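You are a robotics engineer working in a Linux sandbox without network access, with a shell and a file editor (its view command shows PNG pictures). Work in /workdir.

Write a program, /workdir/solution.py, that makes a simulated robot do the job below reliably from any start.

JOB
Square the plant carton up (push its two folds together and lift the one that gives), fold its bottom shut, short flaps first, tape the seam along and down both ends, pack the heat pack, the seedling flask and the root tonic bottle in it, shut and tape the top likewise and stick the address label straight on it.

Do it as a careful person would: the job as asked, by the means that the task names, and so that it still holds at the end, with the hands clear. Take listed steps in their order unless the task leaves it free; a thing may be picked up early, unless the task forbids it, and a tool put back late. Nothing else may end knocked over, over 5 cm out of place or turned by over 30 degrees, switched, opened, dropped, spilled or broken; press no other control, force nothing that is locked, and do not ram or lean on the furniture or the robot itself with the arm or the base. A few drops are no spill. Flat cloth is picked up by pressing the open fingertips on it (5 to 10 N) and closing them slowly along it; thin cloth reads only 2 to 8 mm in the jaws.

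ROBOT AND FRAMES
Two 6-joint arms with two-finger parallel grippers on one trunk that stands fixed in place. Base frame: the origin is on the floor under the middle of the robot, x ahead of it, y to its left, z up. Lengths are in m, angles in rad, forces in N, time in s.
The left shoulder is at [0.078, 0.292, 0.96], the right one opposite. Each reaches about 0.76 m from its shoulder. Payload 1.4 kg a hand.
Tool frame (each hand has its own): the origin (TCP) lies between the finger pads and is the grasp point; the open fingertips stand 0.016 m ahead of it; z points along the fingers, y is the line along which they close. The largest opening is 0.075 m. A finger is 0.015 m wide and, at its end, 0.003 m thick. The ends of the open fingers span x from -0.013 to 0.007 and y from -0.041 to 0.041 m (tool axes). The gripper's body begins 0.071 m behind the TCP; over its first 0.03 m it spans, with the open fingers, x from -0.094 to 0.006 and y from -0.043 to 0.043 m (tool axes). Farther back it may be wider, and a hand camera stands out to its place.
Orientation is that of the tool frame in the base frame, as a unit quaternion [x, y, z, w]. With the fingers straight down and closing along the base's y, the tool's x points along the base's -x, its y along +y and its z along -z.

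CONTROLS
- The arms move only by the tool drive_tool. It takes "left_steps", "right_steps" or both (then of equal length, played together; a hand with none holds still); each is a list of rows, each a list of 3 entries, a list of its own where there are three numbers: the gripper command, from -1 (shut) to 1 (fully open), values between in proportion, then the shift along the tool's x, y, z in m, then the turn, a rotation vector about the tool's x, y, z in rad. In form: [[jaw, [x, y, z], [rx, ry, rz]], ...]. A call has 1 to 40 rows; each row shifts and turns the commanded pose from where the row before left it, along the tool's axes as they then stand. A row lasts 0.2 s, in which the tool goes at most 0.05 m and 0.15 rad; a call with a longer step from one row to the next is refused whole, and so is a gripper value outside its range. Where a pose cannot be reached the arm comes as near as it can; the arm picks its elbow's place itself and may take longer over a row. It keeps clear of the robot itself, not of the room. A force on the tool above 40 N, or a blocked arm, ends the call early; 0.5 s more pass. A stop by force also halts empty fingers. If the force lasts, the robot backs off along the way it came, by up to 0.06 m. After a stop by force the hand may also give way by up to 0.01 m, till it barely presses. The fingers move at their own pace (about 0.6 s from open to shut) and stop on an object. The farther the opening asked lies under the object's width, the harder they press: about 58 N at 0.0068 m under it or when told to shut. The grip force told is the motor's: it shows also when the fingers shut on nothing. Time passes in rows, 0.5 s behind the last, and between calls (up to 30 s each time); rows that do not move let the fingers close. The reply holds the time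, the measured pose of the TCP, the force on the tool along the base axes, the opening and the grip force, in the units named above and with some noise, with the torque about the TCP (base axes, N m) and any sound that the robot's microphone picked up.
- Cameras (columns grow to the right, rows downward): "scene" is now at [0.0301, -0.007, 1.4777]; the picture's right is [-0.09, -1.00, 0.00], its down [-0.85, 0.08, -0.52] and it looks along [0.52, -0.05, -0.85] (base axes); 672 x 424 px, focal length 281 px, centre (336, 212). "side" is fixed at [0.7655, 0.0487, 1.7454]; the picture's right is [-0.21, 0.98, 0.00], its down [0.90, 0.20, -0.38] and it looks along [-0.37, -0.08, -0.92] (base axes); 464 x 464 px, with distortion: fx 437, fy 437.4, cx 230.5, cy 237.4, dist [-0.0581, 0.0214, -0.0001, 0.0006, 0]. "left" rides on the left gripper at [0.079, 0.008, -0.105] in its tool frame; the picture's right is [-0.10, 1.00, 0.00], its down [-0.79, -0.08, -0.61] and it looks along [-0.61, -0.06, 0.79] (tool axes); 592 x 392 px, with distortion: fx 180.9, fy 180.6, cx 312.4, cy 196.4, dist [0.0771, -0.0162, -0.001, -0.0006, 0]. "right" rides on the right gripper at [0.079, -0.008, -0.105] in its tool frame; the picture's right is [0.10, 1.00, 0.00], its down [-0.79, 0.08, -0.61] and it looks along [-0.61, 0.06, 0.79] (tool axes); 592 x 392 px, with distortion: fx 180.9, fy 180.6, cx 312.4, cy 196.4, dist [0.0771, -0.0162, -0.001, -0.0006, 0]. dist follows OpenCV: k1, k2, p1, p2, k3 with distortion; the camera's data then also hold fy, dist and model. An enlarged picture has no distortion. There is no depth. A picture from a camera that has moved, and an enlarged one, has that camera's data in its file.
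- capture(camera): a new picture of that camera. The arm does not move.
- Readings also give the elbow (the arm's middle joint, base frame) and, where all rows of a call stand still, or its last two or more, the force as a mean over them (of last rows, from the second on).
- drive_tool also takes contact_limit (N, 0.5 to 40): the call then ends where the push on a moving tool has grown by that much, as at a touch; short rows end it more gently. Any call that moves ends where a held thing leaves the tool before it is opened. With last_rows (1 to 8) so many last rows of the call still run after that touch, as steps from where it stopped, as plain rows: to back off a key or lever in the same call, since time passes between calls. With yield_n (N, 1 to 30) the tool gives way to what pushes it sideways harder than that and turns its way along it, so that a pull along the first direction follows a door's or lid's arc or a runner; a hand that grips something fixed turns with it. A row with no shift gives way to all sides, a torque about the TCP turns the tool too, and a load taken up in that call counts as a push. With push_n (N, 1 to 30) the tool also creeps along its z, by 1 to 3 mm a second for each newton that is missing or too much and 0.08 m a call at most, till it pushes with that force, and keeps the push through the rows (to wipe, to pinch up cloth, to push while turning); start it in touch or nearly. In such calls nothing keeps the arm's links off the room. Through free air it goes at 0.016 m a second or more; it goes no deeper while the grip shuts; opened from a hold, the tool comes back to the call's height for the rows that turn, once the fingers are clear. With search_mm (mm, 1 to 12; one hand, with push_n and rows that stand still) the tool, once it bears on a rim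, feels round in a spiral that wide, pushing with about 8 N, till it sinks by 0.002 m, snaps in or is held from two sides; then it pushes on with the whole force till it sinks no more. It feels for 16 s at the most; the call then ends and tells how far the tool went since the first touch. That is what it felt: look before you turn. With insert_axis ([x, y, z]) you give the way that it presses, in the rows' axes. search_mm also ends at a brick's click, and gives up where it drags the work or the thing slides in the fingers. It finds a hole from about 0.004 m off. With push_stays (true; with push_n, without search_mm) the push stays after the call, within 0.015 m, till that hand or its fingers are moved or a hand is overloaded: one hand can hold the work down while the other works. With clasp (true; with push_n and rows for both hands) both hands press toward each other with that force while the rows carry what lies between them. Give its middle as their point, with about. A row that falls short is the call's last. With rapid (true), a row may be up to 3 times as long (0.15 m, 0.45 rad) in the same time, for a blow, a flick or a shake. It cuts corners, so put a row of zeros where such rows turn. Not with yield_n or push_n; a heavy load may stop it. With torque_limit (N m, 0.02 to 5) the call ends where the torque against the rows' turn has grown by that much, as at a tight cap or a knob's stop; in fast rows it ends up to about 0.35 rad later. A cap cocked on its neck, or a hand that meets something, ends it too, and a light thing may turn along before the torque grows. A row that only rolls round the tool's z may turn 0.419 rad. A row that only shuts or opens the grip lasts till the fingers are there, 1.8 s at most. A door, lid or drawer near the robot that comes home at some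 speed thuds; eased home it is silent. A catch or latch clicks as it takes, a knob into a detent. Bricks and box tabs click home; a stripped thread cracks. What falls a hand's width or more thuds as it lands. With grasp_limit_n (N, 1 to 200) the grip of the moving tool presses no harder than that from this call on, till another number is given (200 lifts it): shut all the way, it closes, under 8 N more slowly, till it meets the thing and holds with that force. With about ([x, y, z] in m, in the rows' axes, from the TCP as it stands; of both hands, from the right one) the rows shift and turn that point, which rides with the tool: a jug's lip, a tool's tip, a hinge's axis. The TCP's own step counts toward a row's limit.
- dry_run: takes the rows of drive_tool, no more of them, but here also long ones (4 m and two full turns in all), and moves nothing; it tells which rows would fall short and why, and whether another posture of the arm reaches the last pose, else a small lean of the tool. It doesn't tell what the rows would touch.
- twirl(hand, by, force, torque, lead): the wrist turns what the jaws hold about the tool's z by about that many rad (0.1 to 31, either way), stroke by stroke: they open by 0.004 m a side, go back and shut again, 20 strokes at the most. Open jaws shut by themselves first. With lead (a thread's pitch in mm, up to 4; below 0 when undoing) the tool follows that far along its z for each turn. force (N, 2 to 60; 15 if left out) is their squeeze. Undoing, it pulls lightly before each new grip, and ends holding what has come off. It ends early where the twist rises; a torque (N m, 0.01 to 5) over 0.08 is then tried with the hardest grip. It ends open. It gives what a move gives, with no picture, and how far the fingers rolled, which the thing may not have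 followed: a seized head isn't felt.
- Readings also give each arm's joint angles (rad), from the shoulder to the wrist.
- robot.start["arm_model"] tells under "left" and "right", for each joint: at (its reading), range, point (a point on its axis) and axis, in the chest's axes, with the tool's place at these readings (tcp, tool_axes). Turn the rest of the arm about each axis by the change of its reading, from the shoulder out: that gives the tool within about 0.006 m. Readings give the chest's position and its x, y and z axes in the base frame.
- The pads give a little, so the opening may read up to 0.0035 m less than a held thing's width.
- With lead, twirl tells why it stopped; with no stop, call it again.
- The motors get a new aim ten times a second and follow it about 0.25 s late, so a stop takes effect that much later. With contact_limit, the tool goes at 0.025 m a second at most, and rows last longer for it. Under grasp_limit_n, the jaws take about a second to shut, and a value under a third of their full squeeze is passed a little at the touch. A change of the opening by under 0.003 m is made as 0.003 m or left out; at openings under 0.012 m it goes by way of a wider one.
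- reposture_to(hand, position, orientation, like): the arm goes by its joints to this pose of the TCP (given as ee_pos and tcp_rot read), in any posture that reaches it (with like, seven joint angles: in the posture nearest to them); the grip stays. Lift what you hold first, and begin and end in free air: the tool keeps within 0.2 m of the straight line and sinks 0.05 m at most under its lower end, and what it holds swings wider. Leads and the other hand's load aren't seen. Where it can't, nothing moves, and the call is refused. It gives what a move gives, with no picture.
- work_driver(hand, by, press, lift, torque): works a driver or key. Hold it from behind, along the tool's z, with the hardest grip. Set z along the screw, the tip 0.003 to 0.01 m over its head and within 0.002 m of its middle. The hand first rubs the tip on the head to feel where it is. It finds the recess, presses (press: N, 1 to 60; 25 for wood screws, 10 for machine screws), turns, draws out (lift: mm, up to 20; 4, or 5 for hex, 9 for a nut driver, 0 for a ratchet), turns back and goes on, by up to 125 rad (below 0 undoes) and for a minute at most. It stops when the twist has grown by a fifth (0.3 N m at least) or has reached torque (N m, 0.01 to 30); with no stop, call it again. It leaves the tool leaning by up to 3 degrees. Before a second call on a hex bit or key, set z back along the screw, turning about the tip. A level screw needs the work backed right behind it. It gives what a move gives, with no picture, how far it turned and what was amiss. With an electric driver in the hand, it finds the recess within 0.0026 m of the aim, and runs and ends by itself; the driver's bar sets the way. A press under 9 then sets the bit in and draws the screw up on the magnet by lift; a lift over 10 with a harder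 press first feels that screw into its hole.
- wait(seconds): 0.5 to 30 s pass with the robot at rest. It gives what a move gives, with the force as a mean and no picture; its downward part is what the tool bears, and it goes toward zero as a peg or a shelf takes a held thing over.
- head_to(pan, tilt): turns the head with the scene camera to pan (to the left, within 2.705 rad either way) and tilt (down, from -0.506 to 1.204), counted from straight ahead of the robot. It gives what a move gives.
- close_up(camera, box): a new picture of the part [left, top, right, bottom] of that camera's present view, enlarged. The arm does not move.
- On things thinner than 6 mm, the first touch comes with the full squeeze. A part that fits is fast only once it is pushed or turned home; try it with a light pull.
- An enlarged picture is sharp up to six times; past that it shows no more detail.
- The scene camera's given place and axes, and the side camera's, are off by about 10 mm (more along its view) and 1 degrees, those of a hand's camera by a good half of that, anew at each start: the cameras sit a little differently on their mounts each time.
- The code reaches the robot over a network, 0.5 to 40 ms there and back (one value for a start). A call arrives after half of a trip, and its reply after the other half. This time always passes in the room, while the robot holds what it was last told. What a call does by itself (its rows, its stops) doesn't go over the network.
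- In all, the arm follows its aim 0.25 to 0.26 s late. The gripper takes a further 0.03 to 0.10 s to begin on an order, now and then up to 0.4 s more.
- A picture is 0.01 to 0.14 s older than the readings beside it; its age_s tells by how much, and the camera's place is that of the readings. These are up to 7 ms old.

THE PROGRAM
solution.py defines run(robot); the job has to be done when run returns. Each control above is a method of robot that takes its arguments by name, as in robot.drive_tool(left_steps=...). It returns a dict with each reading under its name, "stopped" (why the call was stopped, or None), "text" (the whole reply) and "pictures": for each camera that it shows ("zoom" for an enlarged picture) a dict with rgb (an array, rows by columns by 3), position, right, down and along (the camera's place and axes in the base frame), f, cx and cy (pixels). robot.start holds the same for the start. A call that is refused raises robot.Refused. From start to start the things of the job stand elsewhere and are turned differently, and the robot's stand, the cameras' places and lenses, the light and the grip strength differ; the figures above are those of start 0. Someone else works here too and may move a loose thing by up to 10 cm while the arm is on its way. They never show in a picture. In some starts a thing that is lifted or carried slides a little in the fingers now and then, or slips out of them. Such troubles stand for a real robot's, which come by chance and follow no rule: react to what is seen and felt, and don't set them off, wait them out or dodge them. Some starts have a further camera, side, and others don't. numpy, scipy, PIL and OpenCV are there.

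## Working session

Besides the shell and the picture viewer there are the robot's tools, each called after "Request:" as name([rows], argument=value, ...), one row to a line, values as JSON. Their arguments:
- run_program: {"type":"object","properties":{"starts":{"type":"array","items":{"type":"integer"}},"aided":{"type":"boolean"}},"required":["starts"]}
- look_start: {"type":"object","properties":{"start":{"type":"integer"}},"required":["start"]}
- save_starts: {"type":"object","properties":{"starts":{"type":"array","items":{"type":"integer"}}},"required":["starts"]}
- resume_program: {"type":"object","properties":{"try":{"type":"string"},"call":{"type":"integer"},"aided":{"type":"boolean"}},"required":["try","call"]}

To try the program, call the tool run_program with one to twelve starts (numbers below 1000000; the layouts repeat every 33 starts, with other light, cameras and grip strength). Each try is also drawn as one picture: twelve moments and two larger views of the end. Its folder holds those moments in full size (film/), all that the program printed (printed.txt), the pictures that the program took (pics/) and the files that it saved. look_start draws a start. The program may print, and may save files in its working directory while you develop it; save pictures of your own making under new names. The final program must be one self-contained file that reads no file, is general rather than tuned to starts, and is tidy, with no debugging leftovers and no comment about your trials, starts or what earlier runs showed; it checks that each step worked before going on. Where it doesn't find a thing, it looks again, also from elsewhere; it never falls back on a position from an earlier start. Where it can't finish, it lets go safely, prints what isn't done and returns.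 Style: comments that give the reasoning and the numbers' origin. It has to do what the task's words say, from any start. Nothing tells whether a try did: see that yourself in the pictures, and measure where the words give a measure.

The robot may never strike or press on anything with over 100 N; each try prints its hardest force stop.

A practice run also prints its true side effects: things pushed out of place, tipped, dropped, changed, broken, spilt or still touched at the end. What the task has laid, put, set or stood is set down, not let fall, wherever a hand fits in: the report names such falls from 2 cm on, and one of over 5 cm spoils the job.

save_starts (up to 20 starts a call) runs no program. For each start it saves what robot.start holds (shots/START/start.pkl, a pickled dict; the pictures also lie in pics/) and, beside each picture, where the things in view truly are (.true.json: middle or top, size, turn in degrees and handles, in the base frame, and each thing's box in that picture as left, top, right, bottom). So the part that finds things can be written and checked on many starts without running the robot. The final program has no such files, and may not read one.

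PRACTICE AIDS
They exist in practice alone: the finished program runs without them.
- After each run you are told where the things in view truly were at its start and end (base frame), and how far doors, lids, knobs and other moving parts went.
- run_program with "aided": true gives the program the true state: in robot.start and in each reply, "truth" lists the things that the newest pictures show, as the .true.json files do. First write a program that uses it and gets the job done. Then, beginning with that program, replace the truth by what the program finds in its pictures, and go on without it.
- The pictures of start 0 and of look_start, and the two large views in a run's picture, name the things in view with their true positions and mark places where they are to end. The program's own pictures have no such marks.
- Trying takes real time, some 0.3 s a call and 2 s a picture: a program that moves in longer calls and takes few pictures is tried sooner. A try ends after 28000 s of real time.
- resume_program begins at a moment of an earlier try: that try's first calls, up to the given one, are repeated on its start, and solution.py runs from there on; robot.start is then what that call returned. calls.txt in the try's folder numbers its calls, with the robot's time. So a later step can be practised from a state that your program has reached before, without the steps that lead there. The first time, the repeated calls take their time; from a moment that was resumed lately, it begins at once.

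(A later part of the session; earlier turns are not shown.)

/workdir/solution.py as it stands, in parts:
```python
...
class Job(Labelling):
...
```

```bash
cd /workdir && grep -E -A1 "at edge|entered|hooked \[|\] in \[|pinned depth|MISHAP|\] flat" runs/149_start255/log.txt | grep -v "^--\|^ I\|carton False" | sed -E 's/ +/ /g; s/0\././g' | cut -c1-110; cat src/l_pack.py
```

```text
[185] flat [ .4707 -.0033 -.001 ] [ .505 -.0008 .05 ]
[185] slide flat [0, 0] .007163489946148016
[198] flat [ .5 -.0025 .0274] [ .505 -. .05 ]
[211] at edge [-.1367 -.0001 .0057]
[212] entered [-.1327 .0004 .0067]
[217] hooked [-.1255 .0023 .0369]
[218] hooked l tip [ .3745 -.0036 .7769] m-a [ -5. 2. -11.] a2.4 F [-3.6 -.8 -7.1] op .0000
[225] in [-.1235 .0001 .0097]
[230] pinned depth .0001 z -.0010 (np.float64(.0011202433123926952), np.float64(.0017471062994219592))
[231] pinned l tip [ .3703 -.0093 .739 ] m-a [-1. -3. -4.] a1.9 F [-5.9 .9 19.4] op .0000
[231] MISHAP the fingertips did not get into the carton
[232] mishap l tip [ .3703 -.0093 .739 ] m-a [-1. -3. -4.] a1.9 F [-5.9 .9 19.4] op .0000
[243] flat [.5111 .0007 .028 ] [.5111 .0007 .05 ]
[255] at edge [-.1364 -.0002 .0155]
[266] at edge [-.1378 -.0011 .0064]
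[267] entered [-.1322 .0009 .0072]
[272] hooked [-.1207 .0048 .0362]
[273] hooked l tip [.3853 .002 .7762] m-a [ -1. 5. -12.] a1.6 F [-1.2 -3.4 -7.7] op .0000
[280] in [-.1197 -.0003 .0107]
[285] pinned depth .0045 z -.0009 (np.float64(.0012530294661339775), np.float64(.00034648927492269833))
[286] pinned l tip [ .3807 -.0068 .7391] m-a [-6. -3. -4.] a.7 F [-4.2 2.8 18.9] op .0000


# -------------------------------------------------------------------- packing
# Hand and camera together are 0.2 m long, and the carton 0.22 m. To reach its floor with the heat pack, the hand
# goes in lengthwise. Flask and bottle are tall enough for the camera to stay outside, over a long flap; they stand
# at mid-length, where the short flaps pass them by as they are creased.

ITEM_GRIP = 12          # N
PACKING_HEADING = rad(-37)      # of the carton's length: straight away from the left shoulder


def item_grip(name, slope, back, depth):
    """In the item's frame: the fingertips this far back from its middle and under its top."""
    return tip_pose(vec(-back, 0, HALF[name][2] - depth), pointing(0, rad(slope), math.pi), TIP_MIDDLE)


def width_at(name, grip):
    """The item's width in this grip: the bottle is narrower at its cap."""
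    return 0.023 if name == "bottle" and grip is PACKING[name][0] else 2 * HALF[name][1]


def side_grip(slope, roll):
    """For a fallen flask or bottle: astride its middle, the fingers leaning toward its foot by slope."""
    return tip_pose(vec(0.009, 0, -0.004), pointing(0, rad(slope), rad(roll)), TIP_MIDDLE)


def pushed(I, spot, d):
    """Where the heat pack comes to lie when this spot of it is pushed along d; its corners, 0.05 m out, take the friction."""
    for _ in range(8):
        lever = np.cross(UP, I[:3, :3] @ spot)
        turn = lever @ d / 8 / (0.05 ** 2 + lever @ lever)
        I = pose(I[:3, 3] + d / 8 - turn * lever, rot(UP, turn) @ I[:3, :3])
    return I


# For each item: the grip, and the item's place in a frame on the carton's floor.
PACKING = {"heat pack": (item_grip("heat pack", 72, 0.025, 0.015), pose((0.058, -0.02, 0.018), rot(EX, rad(-8)))),
           "flask": (item_grip("flask", 93, 0, 0.016), pose((-0.002, 0.038, 0.040), rot(UP, rad(-90)))),
           "bottle": (item_grip("bottle", 90, 0, 0.013), pose((-0.014, -0.04, 0.043), rot(UP, rad(90))))}


class Packing(Taping):
    """The left hand puts the items in from above; those that stand too far off for that are fetched nearer first."""

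    def floor(self):
        return shifted(level_frame(self.carton, 1), (TABLE + BOARD - self.carton.T[2, 3]) * UP)

    def room_at(self, arm, T, *skip):
        """The room at T and on the way up from it. The fingers alone may come close to the table."""
        if arm.margin(T) < 0.04:
            return -1.0
        body = self.balls(arm, T)[len(self.held[arm.hand]) + FINGER_BALLS:]
        return min((body[:, 2] - body[:, 3]).min() - TABLE,
                   *(self.gap(arm, P, ("table", "arm", *skip), MAX_OPENING) for P in (T, self.above(arm, T, 0.03), self.above(arm, T, 0.06))))

    def above(self, arm, T, height):
        return lean_in(arm, shifted(T, height * UP))

    def plan_take(self, name, grips, skews=(0,)):
        """The room, the tool's pose and the grip for taking this item; of equal ones, the first grip."""
        arm, I, best = self.rig.left, self.things[name].T, (-1.0, None, None)
        turns = np.arange(0, 360, 12) if self.things[name].is_round else np.add.outer(skews, (0, 180)).ravel()
        for grip in grips:
            for turn in np.radians(turns):
                T = I @ pose(R=rot(UP, turn)) @ grip
                P = lean_in(arm, T)
                tilt = apart(P, T)[1]
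                if tilt < rad(7):
                    best = max(best, (min(self.room_at(arm, P), 0.008) + 0.001 * min(arm.margin(P), 0.5) - 0.01 * tilt, P, grip), key=lambda b: b[0])
            if best[0] > 0.008:
                break
        return best

    def take(self, name, T, grip):
        arm, held = self.rig.left, inv(self.places[name]) @ T
        arm.jaw, arm.push_at = OPEN, TIP_MIDDLE
        height = 0.16 if name == "flask" else 0.08      # in the hand's shadow its cap is as grey as the table
        T = self.reach_for(name, arm, lambda: (self.above(arm, self.places[name] @ held, height), self.places[name] @ held))
        arm.move(self.above(arm, T, 0.03))
        self.close_in(arm, name, T)
        self.pick_up(arm, name, grip, width_at(name, grip), ITEM_GRIP)
        self.held["left"] = placed_balls(inv(grip), shape_of(name, pose()).shell())
        arm.move(self.above(arm, T, 0.03), self.above(arm, T, 0.06), step=0.015)

    def set_down(self, name, I, grip, height, shove=np.zeros(3)):
        """Lower the item from this height to its place I, shove it on, let go of it with little play, and rise again.

        If the hand is held up on its way down, it tries a little to the item's side that faces the robot.
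        """
        arm = self.rig.left
        for aside in (0, 0.008, 0.008):
            I = shifted(I, -aside * unit(vec(I[0, 3] - BASE_X, I[1, 3] - BASE_Y, 0)))
            way = [lean_in(arm, shifted(I @ grip, h * UP), I[:3, 3] + h * UP) for h in np.linspace(height, 0, 7)]
            self.travel(arm, way[0])
            arm.move(way[1])
            arm.settle(0.002)
            if DEBUG: DEBUG("over")
            arm.move(*way[2:], step=0.012)
            note("down", name, arm.read()[:3, 3] - arm.aim[:3, 3])
            if arm.read()[2, 3] - arm.aim[2, 3] < 0.013:
                break
            arm.move(*way[-2::-1], step=0.02)
        else:
            raise Mishap("the %s does not get down to its place" % name)
        arm.settle(0.002, 2)
        arm.move_by(shove - 0.002 * UP, step=0.004)
        if DEBUG: DEBUG("in")
        if arm.opening() < 0.01:
            raise Mishap("the %s has slipped from the jaws" % name)
        self.laid(arm, I)
        arm.grip(jaw_for(arm.opening() + 0.011))
        if arm.is_squeezing():
            arm.grip(jaw_for(arm.opening() + 0.008))
        arm.move(*way[-2::-1], step=0.02)

    def free_spot(self, name, grip, stored, stances):
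        """The room and the item's pose at a spot far to the left, where this grip can set it down in one of these stances.

        It must be possible to take it again from there, and those that are stored too.
        """
        arm, best = self.rig.left, (-1.0, None, -1.0)
        others = [t for other, t in self.things.items() if other != name]
        hands = [self.balls(arm, self.plan_take(other, [PACKING[other][0]])[1], MAX_OPENING) for other in stored]
        middles = [np.array([(*t.T[:3, 3], t.half[1] + 0.005)]) for t in others if t.is_round]
        for y in self.bench_edge - np.arange(0.035, 0.2, 0.02):
            for x, stance in product(np.arange(self.table_edge + 0.04, 0.6, 0.02), stances):
                F, worth = flat_pose(x, y, math.atan2(y - BASE_Y, x - BASE_X)), 0.1 * y - 0.02 * abs(x - (0.55 if name == "heat pack" else 0.3))
                I, item = F @ stance, shape_of(name, F @ stance)
                again = I @ side_grip(45, 0) if has_fallen(I) else F @ STANCE[name] @ PACKING[name][0]
                room = min(0.015, arm.margin(again) / 8 + 0.005, arm.margin(I @ grip) / 8)
                if room > 0 and room + worth > best[0]:
                    room = min(room, clearance(item.shell(), others) - 0.005, *map(item.gap, hands + middles))
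                if room > -0.01 and room + worth > best[0]:
                    room = min(room, *(self.room_at(arm, lean_in(arm, T), name) for T in (I @ grip, again)))
                    best = max(best, (room + worth, I, room), key=lambda b: b[0])
        note("spot", name, best[1] is not None and best[1][:2, 3], best[2])
        return best[2], best[1]

    def plan_fetch(self, name):
        """The room, the tool's pose, the grip, and the stances in which the item may be set down."""
        if has_fallen(self.places[name]):
            return (-1.0,) if name == "heat pack" else self.plan_righting(name)
        grips = [item_grip(name, slope, back, depth) for slope in (70, 60, 50, 42, 35, 28) for back, depth in
                 (((0, 0.03), (0, 0.042)) if self.things[name].is_round else ((0.02, 0.016), (0, 0.016), (-0.02, 0.016)))]
        return (*self.plan_take(name, grips, (0, -12, 12)), [STANCE[name]])

    def plan_righting(self, name):
        """Fingers that come from its lid's side can stand it up. If it lies wrong for that, it is first turned round."""
        upright = [pose(R=rot(UP, a)) @ STANCE[name] for a in np.radians((0, 40, -40, 65, -65, 90, -90))]
        round_about = [pose(R=rot(UP, a)) @ FALLEN[name] for a in np.radians((180, 150, -150, 120, -120))]
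        best = (-1.0,)
        for slopes, stances in (((45, 35, 55, 28), upright), ((0, 20, -20, -40, -55), round_about)):
            for grip in (side_grip(slope, roll) for slope in slopes for roll in (0, 180)):
                T = self.places[name] @ grip
                if (room := self.room_at(self.rig.left, T)) > max(best[0], 0):
                    best = max(best, (min(room, self.free_spot(name, grip, [], stances)[0]), T, grip, stances), key=lambda b: b[0])
                if best[0] > 0.005:
                    return best
        return best

    def pushing_pose(self, point, d):
        """An arm, and the pose from which its shut fingertips can push this point of the heat pack along d."""
        item, fingers = self.things["heat pack"], hand_balls(0.0)
        for arm in self.rig.arms:
            bearing = math.atan2(point[1] - SIDE[arm.hand] * BASE_Y, point[0] - BASE_X)
            for slope, roll in ((s, r) for s in (60, 50, 42, 36, 31, 27) for r in (180, 135, -135, 105, -105)):
                T = tip_pose(point - 0.003 * UP, pointing(bearing, rad(slope), rad(roll)))
                back = next((b for b in np.arange(0.01, 0.06, 0.004) if item.gap(placed_balls(shifted(T, -b * unit(d)), fingers)) > 0.005), 1.0)
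                T, stroke = shifted(T, -back * unit(d)), d + 0.008 * unit(d)
                way = [shifted(T, s) for s in (0.03 * UP, *np.linspace(0 * d, stroke, 4))]
                skips = [("arm", "heat pack")] * 2 + [("arm", "heat pack", "carton")] * 3      # the flat carton is pushed along
                if min(map(arm.margin, way)) > 0.06 and min(self.gap(arm, P, skip, 0.0) for P, skip in zip(way, skips)) > 0.004:
                    return arm, T, stroke
        return None

    def heat_pack_strokes(self):
        """The spots on it and the strokes that would help, the best first."""
        I, (a, b, c) = self.places["heat pack"], HALF["heat pack"]
        others = [t for name, t in self.things.items() if name not in ("heat pack", "carton")]
        if has_fallen(I):       # from standing on its edge it tips over at a push high up
            return sorted(((vec(u, 0.02 * I[2, 1], s * c), -0.03 * s * I[:3, 2]) for s in (-1, 1) for u in (0, -0.02, 0.02)),
                          key=lambda stroke: -min(0.03, clearance(shape_of("heat pack", shifted(I, 1.5 * stroke[1])).shell(), others)))

        def cost(I):
            x, y = I[:2, 3] - (BASE_X, BASE_Y)
            crowded = max(0, 0.035 - clearance(shape_of("heat pack", I).shell(), others))
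            return math.hypot(x, y) + 0.1 * math.sin(yaw_of(I) - math.atan2(y, x)) ** 2 + 3 * crowded

        spots = [(vec(u, s * b, 0), -s * EY) for s in (-1, 1) for u in (-0.034, -0.024, -0.012, 0, 0.012, 0.024, 0.034)]
        spots += [(vec(s * a, u, 0), -s * EX) for s in (-1, 1) for u in (-0.016, 0, 0.016)]
        strokes = [(spot, length * I[:3, :3] @ rot(UP, rad(slant)) @ inward)
                   for spot, inward in spots for slant in (-35, 0, 35) for length in (0.03, 0.05, 0.07)]
        gains = [cost(I) - cost(pushed(I, *stroke)) for stroke in strokes]
        # Near a corner the fingertips often slip off, so such a stroke counts half.
        ranked = sorted(zip(gains, strokes), key=lambda s: -s[0] * (0.5 if np.linalg.norm(s[1][0]) > math.hypot(0.03, b) else 1))
        return [stroke for gain, stroke in ranked if gain > 0.005]

    def nudge_heat_pack(self):
        """Where it lies too far off and crosswise for the jaws, push it nearer and round. Returns whether there was a way."""
        I = self.places["heat pack"]
        for spot, d in self.heat_pack_strokes():
            if plan := self.pushing_pose(apply(I, spot), d):
                break
        else:
            return False
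        arm, T, stroke = plan
        note("nudge", arm.hand, I[:2, 3], math.degrees(yaw_of(I)), spot, d, math.degrees(yaw_of(pushed(I, spot, d))))
        arm.jaw, arm.push_at, held = SHUT, TIP_MIDDLE, inv(I) @ T
        T = self.reach_for("heat pack", arm, lambda: (self.above(arm, self.places["heat pack"] @ held, 0.07), self.places["heat pack"] @ held))
        arm.move(shifted(T, 0.025 * UP))
        arm.settle(0.002)
        arm.move(T, step=0.008)
        arm.settle(0.002, 2)
        if DEBUG: DEBUG("nudge")
        arm.move_by(stroke, step=0.006, push=0.5 * unit(d))
        if DEBUG: DEBUG("nudged")
        self.put("heat pack", pushed(self.places["heat pack"], spot, d))
        arm.move(self.above(arm, shifted(arm.aim, -0.006 * unit(d)), 0.04), step=0.012)
        return True

    def in_the_way(self, edge):
        """The items that do not stand to the left of edge, or not so that the packing grip can take them."""
        return [name for name in ITEMS if name in self.places and
                (has_fallen(self.places[name]) or self.things[name].points()[:, 1].min() < edge
                 or self.plan_take(name, [PACKING[name][0]])[0] < 0.004)]

    def clear_table(self, edge):
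        for _ in range(16):
            plans = {name: self.plan_fetch(name) for name in self.in_the_way(edge)}
            stored = [name for name in ITEMS if name in self.places and name not in plans]
            if not plans:
                return True
            name = max(plans, key=lambda name: round(plans[name][0], 3) + 0.001 * self.places[name][1, 3])
            note("fetch", name, plans[name][0])
            if plans[name][0] > 0.002:
                _, T, grip, stances = plans[name]
                I = self.free_spot(name, grip, stored, stances)[1]
                if I is None:
                    break
                self.take(name, T, grip)
                self.set_down(name, I, grip, 0.06)
            elif not ("heat pack" in plans and self.nudge_heat_pack()):
                break
            self.look_round()
        return False

    def pack(self, name):
        grip, place = PACKING[name]
        self.bring_carton(PACKING_SPOT, PACKING_HEADING, 0.025, rad(10))
        self.open_short_flaps()
        self.clear_table(0.0)
        room, T, _ = self.plan_take(name, [grip])
        if room < -0.004 or has_fallen(self.places[name]):
            raise Mishap("the hand finds no room at the %s" % name)
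        self.take(name, T, grip)
        shove = 0.014 * (name == "heat pack") * self.floor()[:3, 0]       # against the far wall, to leave the bottle room
        self.set_down(name, self.floor() @ place, grip, 0.21, shove)
```

```bash
cd /workdir && sed -n 1,32p src/a_kin.py; grep -n "^# ---" src/*.py | cut -c1-130
```

```text
import copy
import math
import re
from functools import partial
from itertools import product

import numpy as np
import cv2
from scipy.spatial.transform import Rotation

# ------------------------------------------------------------------ geometry

UP = np.array([0.0, 0.0, 1.0])
EX = np.array([1.0, 0.0, 0.0])
EY = np.array([0.0, 1.0, 0.0])
rad = math.radians


def vec(*a):
    return np.array(a, float)


def unit(v):
    v = np.asarray(v, float)
    return v / np.linalg.norm(v)


def rot(axis, angle):
    return cv2.Rodrigues(unit(axis) * angle)[0]


def rotvec(R):
src/a_kin.py:11:# ------------------------------------------------------------------ geometry
src/a_kin.py:82:# ---------------------------------------------------------------- kinematics
src/b_rig.py:2:# ------------------------------------------------------------------- motion
src/c_see.py:2:# ------------------------------------------------------------------- cameras
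src/c_see.py:131:# ---------------------------------------------------------- the flat carton
src/d_room.py:2:# ----------------------------------------------------------------- clearance
src/e_cal.py:2:# --------------------------------------------------------------- calibration
src/f_carton.py:3:# ---------------------------------------------------------------- the carton
src/f_things.py:3:# ------------------------------------------------------------ the other things
src/g_job.py:3:# ---------------------------------------------------------- moving about safely
src/g_look.py:3:# ------------------------------------------------------- keeping track of things
src/h_hold.py:3:# ------------------------------------------- watching the carton and sliding it
src/h_i_turn.py:3:# ------------------------------------------------------- turning the carton over
src/h_square.py:3:# ------------------------------------------------------------ squaring it up
src/j_fold.py:3:# ---------------------------------------------------------- folding the flaps
src/k_tape.py:3:# --------------------------------------------------------------------- taping
src/l_pack.py:3:# -------------------------------------------------------------------- packing
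src/m_label.py:3:# ------------------------------------------------------------------ the label
src/x_job.py:3:# ------------------------------------------------------------- the whole job
```

```bash
cd /workdir && cat > src/head.txt <<'E'
"""Square a flat carton up, tape its bottom, pack it, tape its top and stick the label on.

The program keeps a model of the table: the carton with its walls and flaps, the three items, the tape gun
and the label feeder, each found by fitting its shape to the pictures. Every move is planned against that
model, and the model is checked by a new look before a hand closes in and after every step. A step that has
not worked is begun again from what is then seen; Job.steps, at the end, lists the steps and their checks.

Three things shape the way it works:
- The arms are soft and their readings are off. So they are calibrated against the flat carton first, and
  a push is made by commanding the joints beyond their aim by what they will give.
- Folded card springs back. So each crease is bent past its place and held there until it has set.
- The carton is light and slides. So one hand holds it while the other works on it.

Poses are 4 x 4 matrices in the base frame, lengths are in m, angles in rad and forces in N. The robot's sizes
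come from its description and its arm model; those of the things were measured in enlarged pictures, and
stiffnesses and forces were reckoned from the arms' readings.
"""

E
./final && python3 -m py_compile solution.py && echo ok
```

```text
solution.py 3081 lines; longest 150
ok
```

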